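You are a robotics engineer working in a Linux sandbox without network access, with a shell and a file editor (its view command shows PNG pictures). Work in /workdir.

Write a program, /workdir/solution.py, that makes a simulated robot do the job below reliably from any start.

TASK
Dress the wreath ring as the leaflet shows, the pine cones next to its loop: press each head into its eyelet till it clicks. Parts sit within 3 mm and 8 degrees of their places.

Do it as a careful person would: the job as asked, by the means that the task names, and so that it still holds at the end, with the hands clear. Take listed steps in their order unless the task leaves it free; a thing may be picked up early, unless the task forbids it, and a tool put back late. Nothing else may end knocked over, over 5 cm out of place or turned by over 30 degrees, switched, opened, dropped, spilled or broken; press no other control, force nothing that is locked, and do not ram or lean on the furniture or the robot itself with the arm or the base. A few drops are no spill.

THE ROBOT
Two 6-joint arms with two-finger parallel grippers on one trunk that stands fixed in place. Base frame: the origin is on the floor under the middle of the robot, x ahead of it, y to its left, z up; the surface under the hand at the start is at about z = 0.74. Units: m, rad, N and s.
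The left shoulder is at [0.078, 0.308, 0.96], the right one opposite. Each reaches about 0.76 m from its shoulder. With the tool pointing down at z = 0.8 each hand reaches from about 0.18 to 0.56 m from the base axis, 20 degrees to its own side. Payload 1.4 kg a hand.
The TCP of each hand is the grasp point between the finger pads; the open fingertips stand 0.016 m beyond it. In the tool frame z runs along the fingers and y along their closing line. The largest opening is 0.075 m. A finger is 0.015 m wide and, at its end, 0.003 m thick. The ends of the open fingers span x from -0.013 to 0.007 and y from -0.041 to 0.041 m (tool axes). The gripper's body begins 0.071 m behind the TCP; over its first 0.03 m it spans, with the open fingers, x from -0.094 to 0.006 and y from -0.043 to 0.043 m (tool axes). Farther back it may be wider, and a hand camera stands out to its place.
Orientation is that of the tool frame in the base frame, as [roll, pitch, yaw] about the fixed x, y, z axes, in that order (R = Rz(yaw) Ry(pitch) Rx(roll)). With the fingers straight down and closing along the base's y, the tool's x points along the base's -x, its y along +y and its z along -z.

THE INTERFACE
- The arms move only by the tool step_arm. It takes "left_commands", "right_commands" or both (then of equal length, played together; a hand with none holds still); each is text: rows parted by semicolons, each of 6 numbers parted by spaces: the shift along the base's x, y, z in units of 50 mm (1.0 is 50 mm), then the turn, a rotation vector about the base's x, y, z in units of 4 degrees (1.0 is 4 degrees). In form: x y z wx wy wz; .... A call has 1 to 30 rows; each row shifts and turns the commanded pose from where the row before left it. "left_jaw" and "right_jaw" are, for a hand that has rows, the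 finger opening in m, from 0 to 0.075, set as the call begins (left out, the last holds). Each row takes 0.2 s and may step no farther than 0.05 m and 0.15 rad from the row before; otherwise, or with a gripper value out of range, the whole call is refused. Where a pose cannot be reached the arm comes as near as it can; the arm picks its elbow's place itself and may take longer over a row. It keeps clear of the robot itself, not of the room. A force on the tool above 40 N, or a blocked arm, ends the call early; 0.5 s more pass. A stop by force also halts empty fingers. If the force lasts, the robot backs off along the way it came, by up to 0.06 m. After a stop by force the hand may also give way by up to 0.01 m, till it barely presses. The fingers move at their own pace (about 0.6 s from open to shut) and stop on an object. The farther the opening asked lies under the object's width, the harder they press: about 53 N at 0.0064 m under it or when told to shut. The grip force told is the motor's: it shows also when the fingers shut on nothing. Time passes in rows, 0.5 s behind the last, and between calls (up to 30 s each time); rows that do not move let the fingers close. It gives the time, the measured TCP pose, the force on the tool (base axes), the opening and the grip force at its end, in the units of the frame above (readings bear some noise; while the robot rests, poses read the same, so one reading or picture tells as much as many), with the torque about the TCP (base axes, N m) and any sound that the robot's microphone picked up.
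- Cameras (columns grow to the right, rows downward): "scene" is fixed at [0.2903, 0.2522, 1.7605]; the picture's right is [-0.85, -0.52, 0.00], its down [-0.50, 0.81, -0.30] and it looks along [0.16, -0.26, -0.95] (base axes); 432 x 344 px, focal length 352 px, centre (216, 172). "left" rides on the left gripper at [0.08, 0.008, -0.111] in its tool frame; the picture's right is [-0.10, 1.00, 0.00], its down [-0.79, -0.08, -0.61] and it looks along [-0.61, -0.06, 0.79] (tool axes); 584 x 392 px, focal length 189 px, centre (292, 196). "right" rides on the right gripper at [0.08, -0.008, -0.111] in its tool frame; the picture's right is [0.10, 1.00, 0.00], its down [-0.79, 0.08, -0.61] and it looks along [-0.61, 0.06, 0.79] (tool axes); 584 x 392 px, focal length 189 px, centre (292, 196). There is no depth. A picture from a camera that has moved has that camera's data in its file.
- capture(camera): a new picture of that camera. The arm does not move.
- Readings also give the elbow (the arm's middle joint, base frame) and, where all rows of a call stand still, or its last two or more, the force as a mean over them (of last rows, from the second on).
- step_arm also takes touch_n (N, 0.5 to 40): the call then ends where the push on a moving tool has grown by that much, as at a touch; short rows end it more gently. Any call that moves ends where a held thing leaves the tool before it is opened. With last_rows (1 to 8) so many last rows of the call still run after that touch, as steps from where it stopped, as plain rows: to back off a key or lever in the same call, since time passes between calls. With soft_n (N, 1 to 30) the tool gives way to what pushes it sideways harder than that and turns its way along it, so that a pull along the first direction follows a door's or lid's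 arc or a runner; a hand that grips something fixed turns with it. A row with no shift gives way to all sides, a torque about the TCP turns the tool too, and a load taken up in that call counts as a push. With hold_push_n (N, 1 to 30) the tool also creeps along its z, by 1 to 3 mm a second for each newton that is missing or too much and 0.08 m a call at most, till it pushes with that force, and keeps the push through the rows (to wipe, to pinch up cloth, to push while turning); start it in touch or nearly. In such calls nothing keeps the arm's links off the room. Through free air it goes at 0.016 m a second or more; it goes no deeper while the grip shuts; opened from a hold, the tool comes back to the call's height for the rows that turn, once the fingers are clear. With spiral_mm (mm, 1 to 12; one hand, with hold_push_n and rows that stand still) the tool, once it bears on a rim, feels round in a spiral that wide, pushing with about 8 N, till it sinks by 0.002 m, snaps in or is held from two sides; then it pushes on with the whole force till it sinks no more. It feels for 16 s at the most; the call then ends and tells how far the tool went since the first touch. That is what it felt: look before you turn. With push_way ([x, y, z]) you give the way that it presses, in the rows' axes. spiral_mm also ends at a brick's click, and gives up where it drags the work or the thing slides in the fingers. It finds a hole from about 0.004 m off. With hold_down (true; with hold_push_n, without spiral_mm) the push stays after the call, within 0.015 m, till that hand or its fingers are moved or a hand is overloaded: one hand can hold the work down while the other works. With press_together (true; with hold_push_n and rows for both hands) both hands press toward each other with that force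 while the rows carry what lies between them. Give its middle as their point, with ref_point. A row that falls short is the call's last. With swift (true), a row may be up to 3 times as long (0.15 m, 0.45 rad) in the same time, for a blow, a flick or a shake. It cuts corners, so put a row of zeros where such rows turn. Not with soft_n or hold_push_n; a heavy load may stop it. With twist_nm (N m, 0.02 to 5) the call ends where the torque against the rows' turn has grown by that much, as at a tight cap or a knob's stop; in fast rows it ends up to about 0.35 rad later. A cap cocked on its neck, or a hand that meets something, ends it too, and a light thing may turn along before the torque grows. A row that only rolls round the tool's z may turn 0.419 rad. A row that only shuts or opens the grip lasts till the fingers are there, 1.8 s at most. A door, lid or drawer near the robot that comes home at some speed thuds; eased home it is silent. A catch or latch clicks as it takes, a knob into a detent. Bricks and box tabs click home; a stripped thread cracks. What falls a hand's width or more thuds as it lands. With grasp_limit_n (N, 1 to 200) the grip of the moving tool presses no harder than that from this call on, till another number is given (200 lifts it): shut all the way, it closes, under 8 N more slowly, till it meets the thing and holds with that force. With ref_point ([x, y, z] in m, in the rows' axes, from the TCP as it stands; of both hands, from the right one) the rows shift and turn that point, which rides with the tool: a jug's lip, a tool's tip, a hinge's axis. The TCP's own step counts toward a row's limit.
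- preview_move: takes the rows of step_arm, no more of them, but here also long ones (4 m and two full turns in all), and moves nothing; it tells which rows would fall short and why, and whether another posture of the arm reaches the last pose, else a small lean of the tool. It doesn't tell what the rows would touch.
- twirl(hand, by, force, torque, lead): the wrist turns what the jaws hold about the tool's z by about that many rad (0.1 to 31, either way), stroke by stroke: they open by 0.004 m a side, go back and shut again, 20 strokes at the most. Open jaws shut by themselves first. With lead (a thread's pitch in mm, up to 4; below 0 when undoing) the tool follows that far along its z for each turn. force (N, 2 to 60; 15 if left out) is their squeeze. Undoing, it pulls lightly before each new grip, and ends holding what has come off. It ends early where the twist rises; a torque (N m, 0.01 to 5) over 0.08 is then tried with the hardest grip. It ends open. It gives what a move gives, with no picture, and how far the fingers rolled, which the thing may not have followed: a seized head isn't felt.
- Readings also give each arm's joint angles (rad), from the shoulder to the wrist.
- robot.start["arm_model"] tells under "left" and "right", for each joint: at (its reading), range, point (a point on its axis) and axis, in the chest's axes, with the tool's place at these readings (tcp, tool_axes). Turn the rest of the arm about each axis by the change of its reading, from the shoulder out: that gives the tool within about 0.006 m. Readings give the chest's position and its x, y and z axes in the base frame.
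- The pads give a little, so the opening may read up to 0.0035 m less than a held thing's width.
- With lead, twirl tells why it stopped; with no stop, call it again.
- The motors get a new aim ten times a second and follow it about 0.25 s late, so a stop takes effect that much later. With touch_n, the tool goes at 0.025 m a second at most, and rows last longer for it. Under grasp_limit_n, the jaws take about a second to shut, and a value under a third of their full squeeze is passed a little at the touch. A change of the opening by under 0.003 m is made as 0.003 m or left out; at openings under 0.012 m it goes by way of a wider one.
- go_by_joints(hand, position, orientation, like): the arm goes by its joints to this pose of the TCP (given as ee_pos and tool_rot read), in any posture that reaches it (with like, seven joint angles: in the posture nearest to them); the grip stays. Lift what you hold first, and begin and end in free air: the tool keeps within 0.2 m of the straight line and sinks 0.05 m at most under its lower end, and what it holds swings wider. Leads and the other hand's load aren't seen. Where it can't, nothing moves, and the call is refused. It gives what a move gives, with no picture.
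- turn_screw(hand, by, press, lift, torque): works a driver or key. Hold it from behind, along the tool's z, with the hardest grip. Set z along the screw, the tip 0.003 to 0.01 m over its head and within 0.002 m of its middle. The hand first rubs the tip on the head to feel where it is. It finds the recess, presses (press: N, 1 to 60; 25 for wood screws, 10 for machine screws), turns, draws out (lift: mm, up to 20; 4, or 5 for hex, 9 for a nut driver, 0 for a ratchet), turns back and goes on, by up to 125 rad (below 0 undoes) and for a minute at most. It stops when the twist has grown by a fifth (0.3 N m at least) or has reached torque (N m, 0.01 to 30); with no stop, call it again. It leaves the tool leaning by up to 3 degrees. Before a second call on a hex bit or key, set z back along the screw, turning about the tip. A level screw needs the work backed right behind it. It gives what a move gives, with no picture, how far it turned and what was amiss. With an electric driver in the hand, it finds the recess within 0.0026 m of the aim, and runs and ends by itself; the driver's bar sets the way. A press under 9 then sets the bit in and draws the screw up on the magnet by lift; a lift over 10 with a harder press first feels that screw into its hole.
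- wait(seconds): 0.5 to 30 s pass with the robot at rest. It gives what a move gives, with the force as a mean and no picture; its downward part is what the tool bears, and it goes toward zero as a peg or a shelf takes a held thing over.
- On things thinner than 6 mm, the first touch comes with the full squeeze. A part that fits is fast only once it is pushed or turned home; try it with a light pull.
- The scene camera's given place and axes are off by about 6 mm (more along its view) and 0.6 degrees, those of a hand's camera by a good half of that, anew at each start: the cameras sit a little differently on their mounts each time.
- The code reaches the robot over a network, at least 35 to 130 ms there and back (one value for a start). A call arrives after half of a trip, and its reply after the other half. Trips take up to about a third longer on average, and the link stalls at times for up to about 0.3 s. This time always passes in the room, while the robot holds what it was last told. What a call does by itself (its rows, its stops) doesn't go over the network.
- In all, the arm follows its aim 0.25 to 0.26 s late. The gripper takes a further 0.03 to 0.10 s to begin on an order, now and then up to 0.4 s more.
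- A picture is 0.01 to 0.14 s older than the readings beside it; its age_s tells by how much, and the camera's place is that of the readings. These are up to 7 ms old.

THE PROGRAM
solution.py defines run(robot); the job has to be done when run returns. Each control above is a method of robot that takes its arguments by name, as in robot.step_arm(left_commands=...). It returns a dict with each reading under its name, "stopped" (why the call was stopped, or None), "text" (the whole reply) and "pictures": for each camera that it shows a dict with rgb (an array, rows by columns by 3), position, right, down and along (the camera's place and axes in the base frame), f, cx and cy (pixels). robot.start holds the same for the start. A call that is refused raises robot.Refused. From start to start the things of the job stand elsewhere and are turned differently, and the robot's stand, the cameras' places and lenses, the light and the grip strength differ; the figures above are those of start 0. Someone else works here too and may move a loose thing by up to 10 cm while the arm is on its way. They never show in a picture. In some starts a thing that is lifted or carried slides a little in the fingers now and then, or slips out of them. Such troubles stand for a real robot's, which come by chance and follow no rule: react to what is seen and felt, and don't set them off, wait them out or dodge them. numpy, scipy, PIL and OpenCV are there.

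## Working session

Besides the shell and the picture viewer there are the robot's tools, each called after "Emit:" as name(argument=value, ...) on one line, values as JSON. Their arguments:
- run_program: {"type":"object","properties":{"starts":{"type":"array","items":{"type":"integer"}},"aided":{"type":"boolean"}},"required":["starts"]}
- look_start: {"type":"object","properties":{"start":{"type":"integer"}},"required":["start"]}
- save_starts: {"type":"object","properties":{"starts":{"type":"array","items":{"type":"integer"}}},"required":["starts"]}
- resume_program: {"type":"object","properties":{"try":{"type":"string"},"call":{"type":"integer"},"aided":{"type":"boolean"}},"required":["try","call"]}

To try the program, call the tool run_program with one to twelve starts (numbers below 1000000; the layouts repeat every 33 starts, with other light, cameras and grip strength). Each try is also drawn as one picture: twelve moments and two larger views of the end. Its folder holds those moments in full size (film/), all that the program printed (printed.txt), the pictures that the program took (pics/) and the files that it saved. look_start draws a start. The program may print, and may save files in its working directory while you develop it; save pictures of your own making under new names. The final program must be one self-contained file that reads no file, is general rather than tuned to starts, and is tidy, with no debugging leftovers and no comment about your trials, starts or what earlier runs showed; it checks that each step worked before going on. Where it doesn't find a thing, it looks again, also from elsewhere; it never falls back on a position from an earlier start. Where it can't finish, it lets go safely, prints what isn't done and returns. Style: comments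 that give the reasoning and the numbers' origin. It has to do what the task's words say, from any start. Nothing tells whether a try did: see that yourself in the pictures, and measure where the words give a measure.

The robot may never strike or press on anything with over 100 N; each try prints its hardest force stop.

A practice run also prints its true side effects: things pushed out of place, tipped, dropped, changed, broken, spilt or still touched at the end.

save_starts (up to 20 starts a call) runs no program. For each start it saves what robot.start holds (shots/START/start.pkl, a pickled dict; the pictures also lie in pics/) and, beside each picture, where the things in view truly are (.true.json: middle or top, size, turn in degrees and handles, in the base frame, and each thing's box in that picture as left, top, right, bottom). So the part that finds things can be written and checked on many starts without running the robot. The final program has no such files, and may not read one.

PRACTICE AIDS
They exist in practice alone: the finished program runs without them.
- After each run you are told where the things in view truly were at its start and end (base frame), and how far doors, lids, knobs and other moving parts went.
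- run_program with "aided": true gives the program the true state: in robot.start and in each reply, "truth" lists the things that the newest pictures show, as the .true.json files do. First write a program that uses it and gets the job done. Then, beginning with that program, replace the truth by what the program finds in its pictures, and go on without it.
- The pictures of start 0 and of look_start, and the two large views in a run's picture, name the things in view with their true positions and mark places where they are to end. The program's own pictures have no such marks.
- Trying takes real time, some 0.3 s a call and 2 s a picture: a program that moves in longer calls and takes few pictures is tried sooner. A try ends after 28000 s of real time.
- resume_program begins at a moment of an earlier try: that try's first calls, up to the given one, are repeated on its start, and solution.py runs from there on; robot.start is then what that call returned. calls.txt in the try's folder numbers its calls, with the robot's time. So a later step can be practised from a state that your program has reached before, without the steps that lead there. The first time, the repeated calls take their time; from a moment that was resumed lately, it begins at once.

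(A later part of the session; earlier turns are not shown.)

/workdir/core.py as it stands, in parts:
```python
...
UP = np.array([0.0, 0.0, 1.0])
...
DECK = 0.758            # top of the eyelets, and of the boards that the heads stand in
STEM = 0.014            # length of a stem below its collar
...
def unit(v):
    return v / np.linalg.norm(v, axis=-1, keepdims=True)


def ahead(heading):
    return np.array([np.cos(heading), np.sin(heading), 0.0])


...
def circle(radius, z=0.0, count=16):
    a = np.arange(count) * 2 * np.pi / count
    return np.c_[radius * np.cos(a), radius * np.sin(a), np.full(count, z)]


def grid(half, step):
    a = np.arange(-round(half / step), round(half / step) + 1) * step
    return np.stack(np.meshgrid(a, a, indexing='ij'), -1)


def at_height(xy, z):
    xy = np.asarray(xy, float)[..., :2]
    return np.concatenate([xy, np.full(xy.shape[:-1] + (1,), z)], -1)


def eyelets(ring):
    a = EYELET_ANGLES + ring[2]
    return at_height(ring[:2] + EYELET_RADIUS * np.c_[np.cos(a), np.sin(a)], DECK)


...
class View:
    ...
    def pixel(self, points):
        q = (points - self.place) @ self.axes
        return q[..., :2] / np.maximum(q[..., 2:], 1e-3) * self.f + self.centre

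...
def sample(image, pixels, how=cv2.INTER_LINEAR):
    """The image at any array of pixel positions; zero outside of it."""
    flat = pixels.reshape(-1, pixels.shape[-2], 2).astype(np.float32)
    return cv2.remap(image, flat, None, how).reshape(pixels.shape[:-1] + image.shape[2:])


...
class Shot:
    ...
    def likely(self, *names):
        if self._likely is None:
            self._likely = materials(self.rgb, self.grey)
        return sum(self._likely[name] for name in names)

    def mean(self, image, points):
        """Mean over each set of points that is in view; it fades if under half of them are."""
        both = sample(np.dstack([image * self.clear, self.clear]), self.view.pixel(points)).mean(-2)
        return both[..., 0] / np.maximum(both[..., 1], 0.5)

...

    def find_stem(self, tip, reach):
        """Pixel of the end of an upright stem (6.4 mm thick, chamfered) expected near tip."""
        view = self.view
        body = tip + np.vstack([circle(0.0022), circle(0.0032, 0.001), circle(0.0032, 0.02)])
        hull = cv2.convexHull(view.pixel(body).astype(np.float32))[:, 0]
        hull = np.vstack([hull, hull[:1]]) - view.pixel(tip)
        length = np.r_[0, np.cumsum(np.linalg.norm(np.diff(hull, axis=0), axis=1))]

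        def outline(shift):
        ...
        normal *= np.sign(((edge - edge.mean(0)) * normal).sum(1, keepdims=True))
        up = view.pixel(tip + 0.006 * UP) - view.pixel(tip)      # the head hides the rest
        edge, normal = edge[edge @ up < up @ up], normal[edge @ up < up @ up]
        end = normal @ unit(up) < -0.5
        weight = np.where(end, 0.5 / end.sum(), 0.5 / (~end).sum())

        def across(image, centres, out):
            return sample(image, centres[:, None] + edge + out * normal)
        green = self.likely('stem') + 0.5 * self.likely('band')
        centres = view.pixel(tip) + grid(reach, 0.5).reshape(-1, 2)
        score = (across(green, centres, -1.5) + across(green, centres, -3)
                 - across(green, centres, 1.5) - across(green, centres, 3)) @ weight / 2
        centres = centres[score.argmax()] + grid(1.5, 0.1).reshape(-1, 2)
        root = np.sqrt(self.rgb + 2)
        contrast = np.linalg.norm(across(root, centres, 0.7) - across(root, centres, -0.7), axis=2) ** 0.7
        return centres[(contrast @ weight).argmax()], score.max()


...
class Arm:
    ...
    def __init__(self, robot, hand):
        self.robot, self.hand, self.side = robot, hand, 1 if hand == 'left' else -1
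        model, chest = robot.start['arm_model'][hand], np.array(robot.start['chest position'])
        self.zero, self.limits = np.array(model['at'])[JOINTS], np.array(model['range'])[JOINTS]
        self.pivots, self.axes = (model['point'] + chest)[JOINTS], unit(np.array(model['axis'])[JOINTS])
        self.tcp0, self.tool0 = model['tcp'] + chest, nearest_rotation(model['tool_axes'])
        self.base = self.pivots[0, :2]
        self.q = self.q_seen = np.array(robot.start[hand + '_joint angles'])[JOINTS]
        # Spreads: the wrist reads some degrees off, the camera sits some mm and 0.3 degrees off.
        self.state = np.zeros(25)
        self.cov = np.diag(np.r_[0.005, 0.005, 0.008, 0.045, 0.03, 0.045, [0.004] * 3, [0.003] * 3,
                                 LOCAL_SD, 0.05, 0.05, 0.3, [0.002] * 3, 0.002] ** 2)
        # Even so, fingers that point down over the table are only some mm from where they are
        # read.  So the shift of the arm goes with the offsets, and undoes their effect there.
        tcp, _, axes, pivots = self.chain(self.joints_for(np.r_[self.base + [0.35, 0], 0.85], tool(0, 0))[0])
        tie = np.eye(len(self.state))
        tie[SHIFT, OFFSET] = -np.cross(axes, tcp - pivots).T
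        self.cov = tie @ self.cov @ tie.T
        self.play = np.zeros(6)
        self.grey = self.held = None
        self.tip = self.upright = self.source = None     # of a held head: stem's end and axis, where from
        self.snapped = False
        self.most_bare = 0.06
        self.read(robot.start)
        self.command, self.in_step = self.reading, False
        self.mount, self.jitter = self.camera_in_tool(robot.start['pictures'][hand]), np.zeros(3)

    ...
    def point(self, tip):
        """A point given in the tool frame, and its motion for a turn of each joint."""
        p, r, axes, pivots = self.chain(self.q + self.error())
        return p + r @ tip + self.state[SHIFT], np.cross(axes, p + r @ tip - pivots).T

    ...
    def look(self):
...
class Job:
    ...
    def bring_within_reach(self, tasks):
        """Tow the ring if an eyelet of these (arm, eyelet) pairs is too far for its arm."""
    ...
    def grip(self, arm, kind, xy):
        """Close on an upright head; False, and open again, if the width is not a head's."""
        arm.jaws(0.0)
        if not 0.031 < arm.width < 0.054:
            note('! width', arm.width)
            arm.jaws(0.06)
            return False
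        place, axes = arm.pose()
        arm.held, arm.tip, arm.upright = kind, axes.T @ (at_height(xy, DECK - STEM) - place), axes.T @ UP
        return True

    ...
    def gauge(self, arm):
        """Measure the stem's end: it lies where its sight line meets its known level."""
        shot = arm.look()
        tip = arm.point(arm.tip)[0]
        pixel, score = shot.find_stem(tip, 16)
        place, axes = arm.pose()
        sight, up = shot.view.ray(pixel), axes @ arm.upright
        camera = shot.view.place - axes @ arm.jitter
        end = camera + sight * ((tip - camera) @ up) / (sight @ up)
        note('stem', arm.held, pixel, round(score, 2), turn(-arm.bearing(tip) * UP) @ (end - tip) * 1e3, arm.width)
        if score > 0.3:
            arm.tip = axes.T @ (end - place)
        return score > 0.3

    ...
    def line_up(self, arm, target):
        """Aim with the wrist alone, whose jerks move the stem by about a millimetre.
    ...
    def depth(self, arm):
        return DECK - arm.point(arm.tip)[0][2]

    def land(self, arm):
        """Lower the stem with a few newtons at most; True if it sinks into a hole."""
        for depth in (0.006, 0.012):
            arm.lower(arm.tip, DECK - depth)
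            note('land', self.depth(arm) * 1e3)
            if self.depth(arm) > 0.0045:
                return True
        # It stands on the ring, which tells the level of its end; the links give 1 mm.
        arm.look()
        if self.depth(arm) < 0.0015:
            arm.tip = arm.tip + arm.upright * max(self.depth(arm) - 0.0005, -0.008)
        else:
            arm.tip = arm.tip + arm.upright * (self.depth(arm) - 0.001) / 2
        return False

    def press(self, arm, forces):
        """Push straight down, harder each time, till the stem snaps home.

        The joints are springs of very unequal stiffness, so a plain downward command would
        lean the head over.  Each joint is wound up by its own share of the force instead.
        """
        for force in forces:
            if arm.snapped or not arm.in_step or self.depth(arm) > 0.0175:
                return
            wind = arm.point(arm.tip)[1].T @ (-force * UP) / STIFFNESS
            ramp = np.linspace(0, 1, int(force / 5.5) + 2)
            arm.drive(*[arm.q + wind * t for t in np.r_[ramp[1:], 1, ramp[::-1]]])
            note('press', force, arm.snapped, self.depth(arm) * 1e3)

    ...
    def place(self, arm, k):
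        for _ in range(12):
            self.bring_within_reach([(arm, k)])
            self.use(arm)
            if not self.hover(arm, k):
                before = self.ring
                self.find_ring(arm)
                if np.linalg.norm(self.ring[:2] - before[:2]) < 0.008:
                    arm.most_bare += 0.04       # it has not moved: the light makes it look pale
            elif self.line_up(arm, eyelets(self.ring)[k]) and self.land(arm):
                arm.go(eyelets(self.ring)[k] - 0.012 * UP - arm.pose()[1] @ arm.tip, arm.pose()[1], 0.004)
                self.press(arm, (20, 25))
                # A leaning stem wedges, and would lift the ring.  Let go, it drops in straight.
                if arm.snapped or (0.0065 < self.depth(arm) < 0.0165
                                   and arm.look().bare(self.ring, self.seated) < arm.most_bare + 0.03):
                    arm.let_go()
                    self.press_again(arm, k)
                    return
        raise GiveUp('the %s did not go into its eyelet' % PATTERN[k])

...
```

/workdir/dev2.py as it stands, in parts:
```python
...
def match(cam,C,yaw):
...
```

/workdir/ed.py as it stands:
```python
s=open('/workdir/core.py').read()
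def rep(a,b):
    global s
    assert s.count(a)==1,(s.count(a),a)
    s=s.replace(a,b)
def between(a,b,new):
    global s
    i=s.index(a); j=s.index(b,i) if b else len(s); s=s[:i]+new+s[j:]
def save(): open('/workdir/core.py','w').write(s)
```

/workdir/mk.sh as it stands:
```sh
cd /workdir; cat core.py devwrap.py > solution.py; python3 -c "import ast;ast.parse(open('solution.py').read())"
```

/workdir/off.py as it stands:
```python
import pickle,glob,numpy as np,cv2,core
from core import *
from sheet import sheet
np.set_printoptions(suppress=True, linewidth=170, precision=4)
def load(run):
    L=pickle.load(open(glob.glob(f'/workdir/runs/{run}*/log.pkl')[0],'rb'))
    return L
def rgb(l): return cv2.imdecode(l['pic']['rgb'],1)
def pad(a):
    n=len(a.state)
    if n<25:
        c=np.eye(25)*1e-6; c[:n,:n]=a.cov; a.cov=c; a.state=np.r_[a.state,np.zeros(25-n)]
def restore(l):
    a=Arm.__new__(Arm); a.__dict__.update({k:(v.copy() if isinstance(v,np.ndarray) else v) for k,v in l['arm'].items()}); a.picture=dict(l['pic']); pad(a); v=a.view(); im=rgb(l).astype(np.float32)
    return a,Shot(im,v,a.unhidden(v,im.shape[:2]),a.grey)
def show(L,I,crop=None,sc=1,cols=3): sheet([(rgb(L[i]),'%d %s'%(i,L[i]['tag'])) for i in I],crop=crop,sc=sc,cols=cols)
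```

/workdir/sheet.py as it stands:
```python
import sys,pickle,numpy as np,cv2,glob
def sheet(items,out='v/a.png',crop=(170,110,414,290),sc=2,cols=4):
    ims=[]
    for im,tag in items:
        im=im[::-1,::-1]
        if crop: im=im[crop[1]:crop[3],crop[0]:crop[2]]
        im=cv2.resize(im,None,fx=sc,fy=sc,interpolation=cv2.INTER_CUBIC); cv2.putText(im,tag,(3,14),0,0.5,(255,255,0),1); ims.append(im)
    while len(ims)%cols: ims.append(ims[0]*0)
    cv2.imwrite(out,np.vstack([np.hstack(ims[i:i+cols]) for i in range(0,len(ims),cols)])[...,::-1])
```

View /workdir/v/a.png

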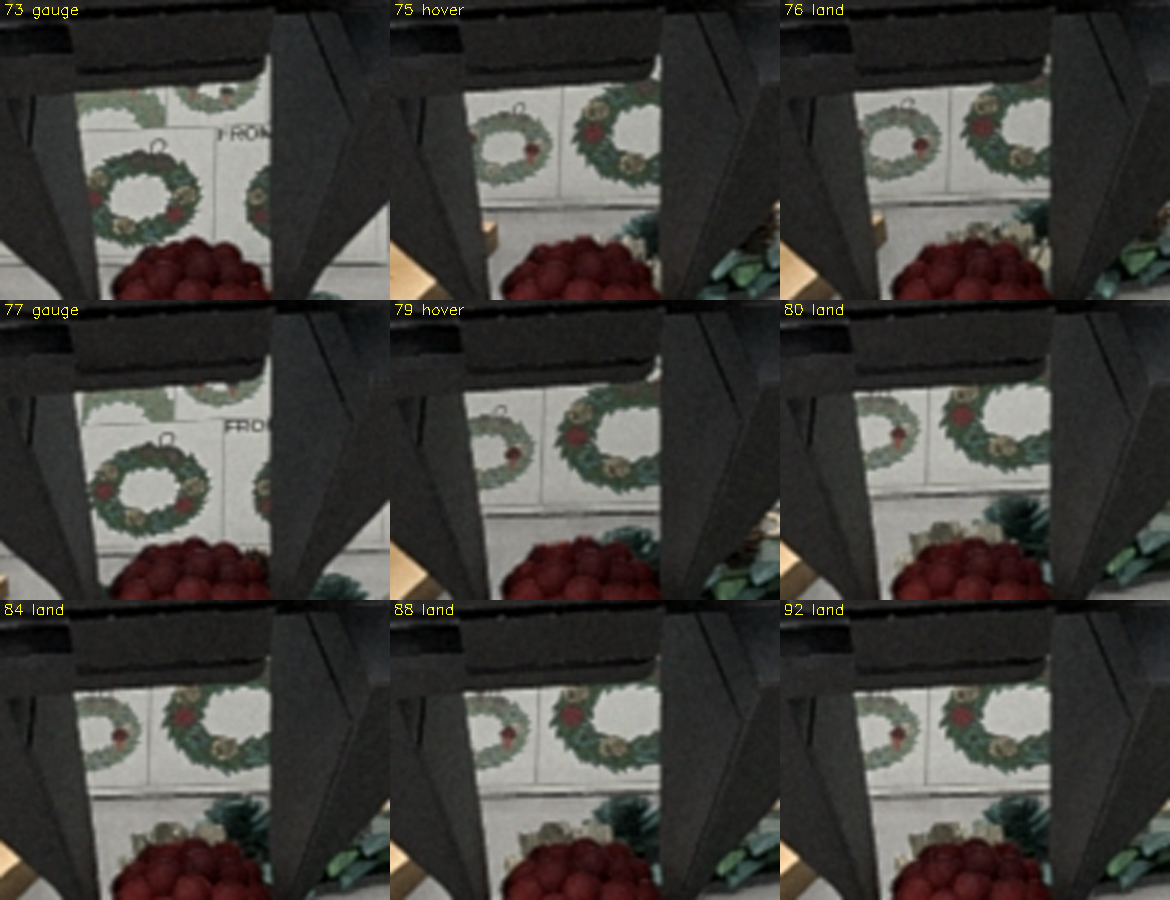

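```bash
cd /workdir && cat > t.py <<'E'
from off import *
L=load('037_start80')
show(L,[73,75,76,77,79,80,88,92,93,97,112,116],crop=(245,190,345,280),sc=3,cols=4)
E
python3 t.py
```

```text
(no output)
```

View /workdir/v/a.png

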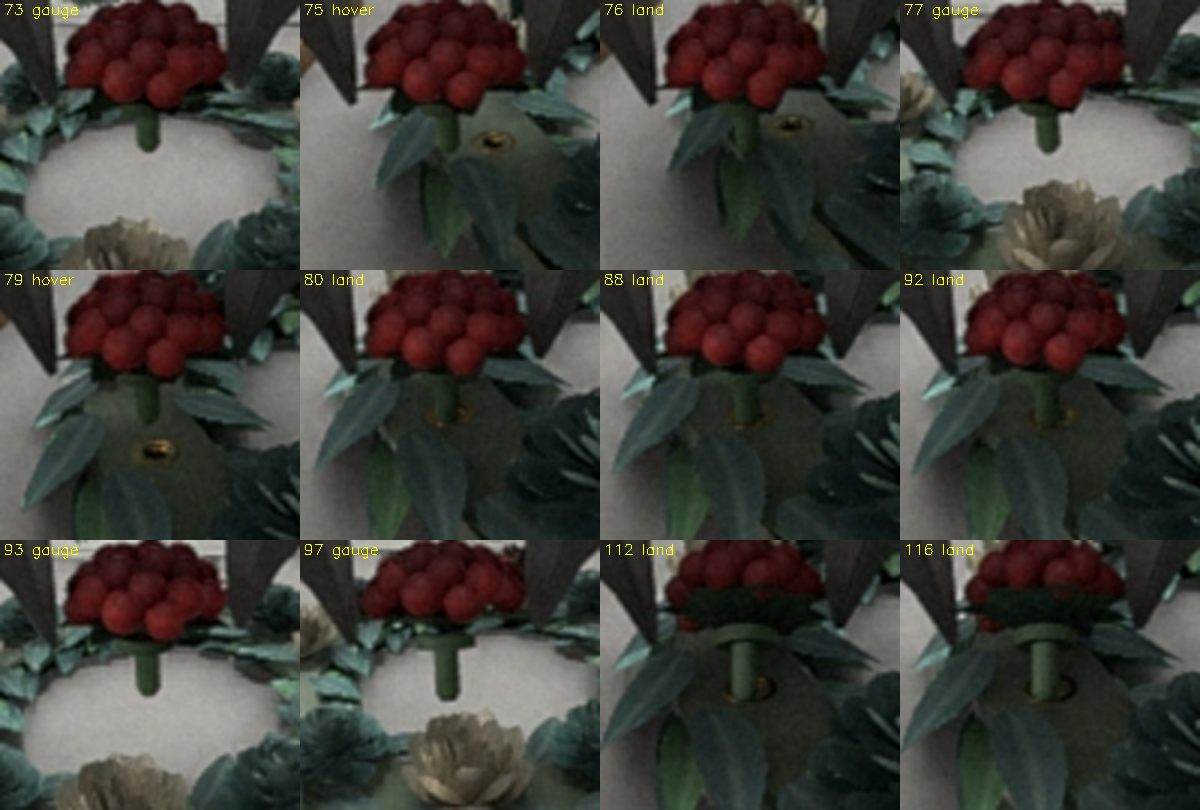

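```bash
cd /workdir && cat > b1.py <<'E'
from off import *
import glob,sys
from multiprocessing import Pool
def maps(shot,tip,reach=16):
    view = shot.view
    body = tip + np.vstack([circle(0.0022), circle(0.0032, 0.001), circle(0.0032, 0.02)])
    hull = cv2.convexHull(view.pixel(body).astype(np.float32))[:, 0]
    hull = np.vstack([hull, hull[:1]]) - view.pixel(tip)
    length = np.r_[0, np.cumsum(np.linalg.norm(np.diff(hull, axis=0), axis=1))]
    def outline(shift):
        t = (np.arange(0, length[-1]) + shift) % length[-1]
        return np.c_[np.interp(t, length, hull[:, 0]), np.interp(t, length, hull[:, 1])]
    edge = outline(0)
    normal = unit((outline(0.7) - outline(-0.7))[:, ::-1] * [1, -1])
    normal *= np.sign(((edge - edge.mean(0)) * normal).sum(1, keepdims=True))
    up = view.pixel(tip + 0.006 * UP) - view.pixel(tip)
    edge, normal = edge[edge @ up < up @ up], normal[edge @ up < up @ up]
    end = normal @ unit(up) < -0.5
    weight = np.where(end, 0.5 / end.sum(), 0.5 / (~end).sum())
    def across(image, centres, out):
        return sample(image, centres[:, None] + edge + out * normal)
    green = shot.likely('stem') + 0.5 * shot.likely('band')
    offs=grid(reach, 0.5).reshape(-1, 2)
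    centres = view.pixel(tip) + offs
    def sc(green): return (across(green, centres, -1.5) + across(green, centres, -3) - across(green, centres, 1.5) - across(green, centres, 3)) @ weight / 2
    g=shot.green()
    return offs,sc(green),sc(g),sc((g+green)/2)
def one(d):
    L=pickle.load(open(d+'/log.pkl','rb')); out=[]
    for i,l in enumerate(L):
        if l['tag']!='gauge': continue
        a,shot=restore(l)
        tip=a.point(a.tip)[0]
        offs,*S=maps(shot,tip)
        first=L[i-1]['tag']=='try_pick'
        row=[]
        for s in S:
            b=(s-0.3*(offs**2).sum(1)/100).argmax(); far=np.linalg.norm(offs-offs[b],axis=1)>5
            row.append([*offs[b],s[b],s[far].max(),*(offs[far][s[far].argmax()])])
        out.append((d[5:],i,first,np.array(row)))
    return out
ds=[d for d in sorted(glob.glob('runs/0[3]*')) if glob.glob(d+'/log.pkl') and d[5:8]>='033']
with Pool(2) as p: R=sum(p.map(one,ds),[])
pickle.dump(R,open('m3.pkl','wb'))
A=np.array([r[3] for r in R]); F=np.array([r[2] for r in R]); print(A.shape)
print('offset first',A[F,0,:2].mean(0),A[F,0,:2].std(0),np.abs(A[F,0,:2]).max(0))
for j in range(3):
    print(j,'true',np.percentile(A[:,j,2],[0,1,10,50]),'rival',np.percentile(A[:,j,3],[50,90,99,100]),'margin',np.percentile(A[:,j,2]-A[:,j,3],[0,1,5,50]))
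    for k in np.argsort(A[:,j,2]-A[:,j,3])[:6]: print('  ',R[k][0],R[k][1],A[k,j])
E
time python3 b1.py
```

```text
(409, 3, 6)
offset first [ 0.2103 -0.303 ] [1.3512 1.2528] [8. 4.]
0 true [0.0081 0.5814 0.6855 0.7618] rival [0.4607 0.5508 0.6912 0.7411] margin [-0.7265  0.037   0.1436  0.3149]
   037_start80 77 [ -1.       0.5      0.0081   0.7346  15.5    -10.    ]
   037_start80 97 [ -6.       6.5      0.4766   0.6335  16.     -16.    ]
   037_start80 73 [ -0.5      0.       0.6904   0.7041 -16.      12.5   ]
   037_start80 93 [  0.      -1.       0.6893   0.6918 -15.5     15.    ]
   037_start80 81 [  0.5     -0.5      0.7202   0.6838 -16.      13.5   ]
   035_start60 96 [  0.      -0.5      0.7845   0.7411 -15.       8.    ]
1 true [0.459  0.5871 0.7895 0.9169] rival [0.4742 0.5785 0.6651 0.9538] margin [-0.324   0.0916  0.2511  0.4129]
   037_start80 77 [ -9.       7.       0.6297   0.9538  15.5    -10.    ]
   037_start80 97 [  1.5      6.       0.6339   0.9232  16.     -16.    ]
   037_start72 38 [ 1.     -1.5     0.459   0.4564 10.5    -0.5   ]
   033_start55 28 [ 4.     -1.      0.5316  0.4892 -8.5    -1.    ]
   037_start81 30 [  1.      -0.5      0.5608   0.4736 -12.5      0.5   ]
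   037_start80 23 [  2.      -2.       0.6718   0.5299 -14.5     -0.5   ]
2 true [0.0102 0.5601 0.7434 0.8311] rival [0.4236 0.5229 0.6118 0.8442] margin [-0.8339  0.1992  0.2709  0.398 ]
   037_start80 77 [  0.      -0.5      0.0102   0.8442  15.5    -10.    ]
   037_start80 97 [ -6.       6.       0.3961   0.7783  16.     -16.    ]
   036_start69 28 [-3.      0.      0.5931  0.4354 10.5     2.5   ]
   037_start80 73 [ -0.5      0.       0.8097   0.6208 -16.      12.5   ]
   037_start80 93 [  0.      -1.       0.8098   0.6127 -15.5     14.5   ]
   037_start80 81 [  0.5     -1.       0.8248   0.6017 -16.      13.    ]
real	0m33.419s
user	0m51.726s
sys	0m6.180s
```

```bash
cd /workdir && cat > lands.py <<'E'
import sys,glob,re,numpy as np
tot=0;first=0;lines=[];by={}
for d in sorted(sum([glob.glob(f'runs/{p}*') for p in sys.argv[1:]],[])):
    seq=None;S=[]
    for l in open(d+'/notes.txt'):
        m=re.match(r'\s*[\d.]+ (#-?\d+) (.*)',l)
        if not m: continue
        t=m.group(2).split()
        if t[0]=='TASK': seq=[d[-2:]+t[1][0]+t[2]+t[3][0],[]]; S.append(seq)
        if t[0]=='aim' and seq: seq[1].append([m.group(1)])
        if t[0]=='land' and seq: seq[1][-1].append(float(t[1]))
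    for n,s in S:
        tot+=1; first+=len(s)==1; k=n[2:]; by.setdefault(k,[]).append(len(s)>1)
        if len(s)>1: lines.append(n+':'+' '.join('%.1f'%a[-1] if len(a)>1 else 'x' for a in s))
print(tot,first); print(' | '.join(lines)); print({k:'%d/%d'%(sum(v),len(v)) for k,v in sorted(by.items())})
E
python3 lands.py 035 036 037
```

```text
247 195
56r9s:-1.7 10.2 | 60r10c:-0.3 0.1 6.9 | 60r9s:-0.6 6.0 | 60l6s:0.8 -0.5 5.8 | 60r5r:-1.1 5.6 | 60l8r:-1.4 4.5 | 62r9s:-0.8 8.3 | 62l4s:-0.6 6.4 | 62l6s:-0.1 1.2 -0.3 5.9 | 63l6s:-1.8 5.4 | 63l2r:-1.2 5.0 | 64r10c:-1.4 5.5 | 64l6s:0.0 6.3 | 64r9s:-1.0 -0.5 7.0 | 64r5r:-0.3 7.5 | 64r8r:-0.1 1.2 -0.7 7.6 | 64l2r:0.6 9.0 | 64r7b:0.4 6.0 | 66l6s:-1.9 11.2 | 66l2r:-0.9 5.1 | 67r10c:-0.0 5.9 | 67l0c:0.8 -0.7 5.6 | 67l4s:1.0 5.5 | 68l6s:0.3 5.4 | 69r5r:-0.8 5.5 | 69r8r:-1.3 10.5 | 70r10c:0.4 7.1 | 70l6s:-0.9 5.4 | 71l0c:0.0 0.1 6.0 | 71l6s:-1.6 10.3 | 71l3b:-0.9 6.1 | 72r10c:-1.5 -2.9 8.6 | 72r9s:-2.2 9.7 | 72l4s:-0.5 5.9 | 72l6s:-1.6 11.0 | 72l2r:-0.7 5.4 | 72r5r:-0.8 5.1 | 72r8r:-1.4 10.1 | 72l3b:-1.3 11.0 | 74l4s:0.9 7.5 | 74l6s:-0.9 12.0 | 74l2r:-1.2 6.5 | 75l1s:0.7 5.0 | 75r5r:0.2 0.8 6.2 | 76l6s:-1.0 5.9 | 78l6s:0.8 -0.5 10.0 | 79l1s:0.3 6.1 | 79l2r:0.1 5.8 | 80l6s:-0.3 5.9 | 80l3b:-3.1 2.8 1.8 1.6 1.5 -1.3 3.9 2.9 3.7 3.8 2.4 1.8 4.0 | 81l6s:-1.1 9.1 | 81l2r:-1.8 5.1
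{'l0c': '2/23', 'l1s': '2/23', 'l2r': '7/21', 'l3b': '3/22', 'l4s': '4/23', 'l6s': '14/22', 'l8r': '1/1', 'r10c': '5/23', 'r2r': '0/1', 'r5r': '5/22', 'r7b': '1/22', 'r8r': '3/21', 'r9s': '5/23'}
```

```bash
cd /workdir && cat > t.py <<'E'
from ed import *
rep('''        green = self.likely('stem') + 0.5 * self.likely('band')
        centres = view.pixel(tip) + grid(reach, 0.5).reshape(-1, 2)
        score = (across(green, centres, -1.5) + across(green, centres, -3)
                 - across(green, centres, 1.5) - across(green, centres, 3)) @ weight / 2
''','''        green = (self.likely('stem') + 0.5 * self.likely('band') + self.green()) / 2
        offsets = grid(16, 0.5).reshape(-1, 2)
        centres = view.pixel(tip) + offsets
        score = (across(green, centres, -1.5) + across(green, centres, -3)
                 - across(green, centres, 1.5) - across(green, centres, 3)) @ weight / 2
        score -= 0.0015 * (offsets ** 2).sum(1)      # a stem scores 0.8, a leaf farther off up to 0.6
''')
rep("def find_stem(self, tip, reach):","def find_stem(self, tip):")
rep("shot.find_stem(tip, 16)","shot.find_stem(tip)")
between('''        # It stands on the ring, which tells''','''    def press(self, arm, forces):''','''        # It stands on the ring, which tells the level of its end; the links give 0.5 mm.
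        # One touch is not trusted fully: it may have been on a leaf or in the hole's mouth.
        arm.look()
        higher = np.clip(0.7 * (self.depth(arm) - 0.0005), -0.002, 0.002)
        arm.tip = arm.tip + arm.upright * higher
        arm.sag = np.clip(arm.sag - higher / 3, -0.0005, 0.0015)
        return False

''')
rep('''        arm.held, arm.tip, arm.upright = kind, axes.T @ (at_height(xy, DECK - STEM) - place), axes.T @ UP
''','''        arm.held, arm.upright = kind, axes.T @ UP
        arm.tip = axes.T @ (at_height(xy, DECK - STEM - arm.sag) - place)
''')
rep('''        self.most_bare = 0.06
''','''        self.most_bare = 0.06       # of the ring's band, for it to count as in place
        self.sag = 0.0005           # how much lower than reckoned a carried stem ends
''')
rep('''        for _ in range(12):
            self.bring_within_reach([(arm, k)])
''','''        for attempt in range(12):
            # If it keeps missing, the aim is off: try all round it, by the stem's play.
            aside = 0.0012 * ahead(2.4 * attempt) * (attempt > 2)
            self.bring_within_reach([(arm, k)])
''')
rep('''            elif self.line_up(arm, eyelets(self.ring)[k]) and self.land(arm):''','''            elif self.line_up(arm, eyelets(self.ring)[k] + aside) and self.land(arm):''')
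save()
E
python3 t.py && sh mk.sh
```

```text
(no output)
```

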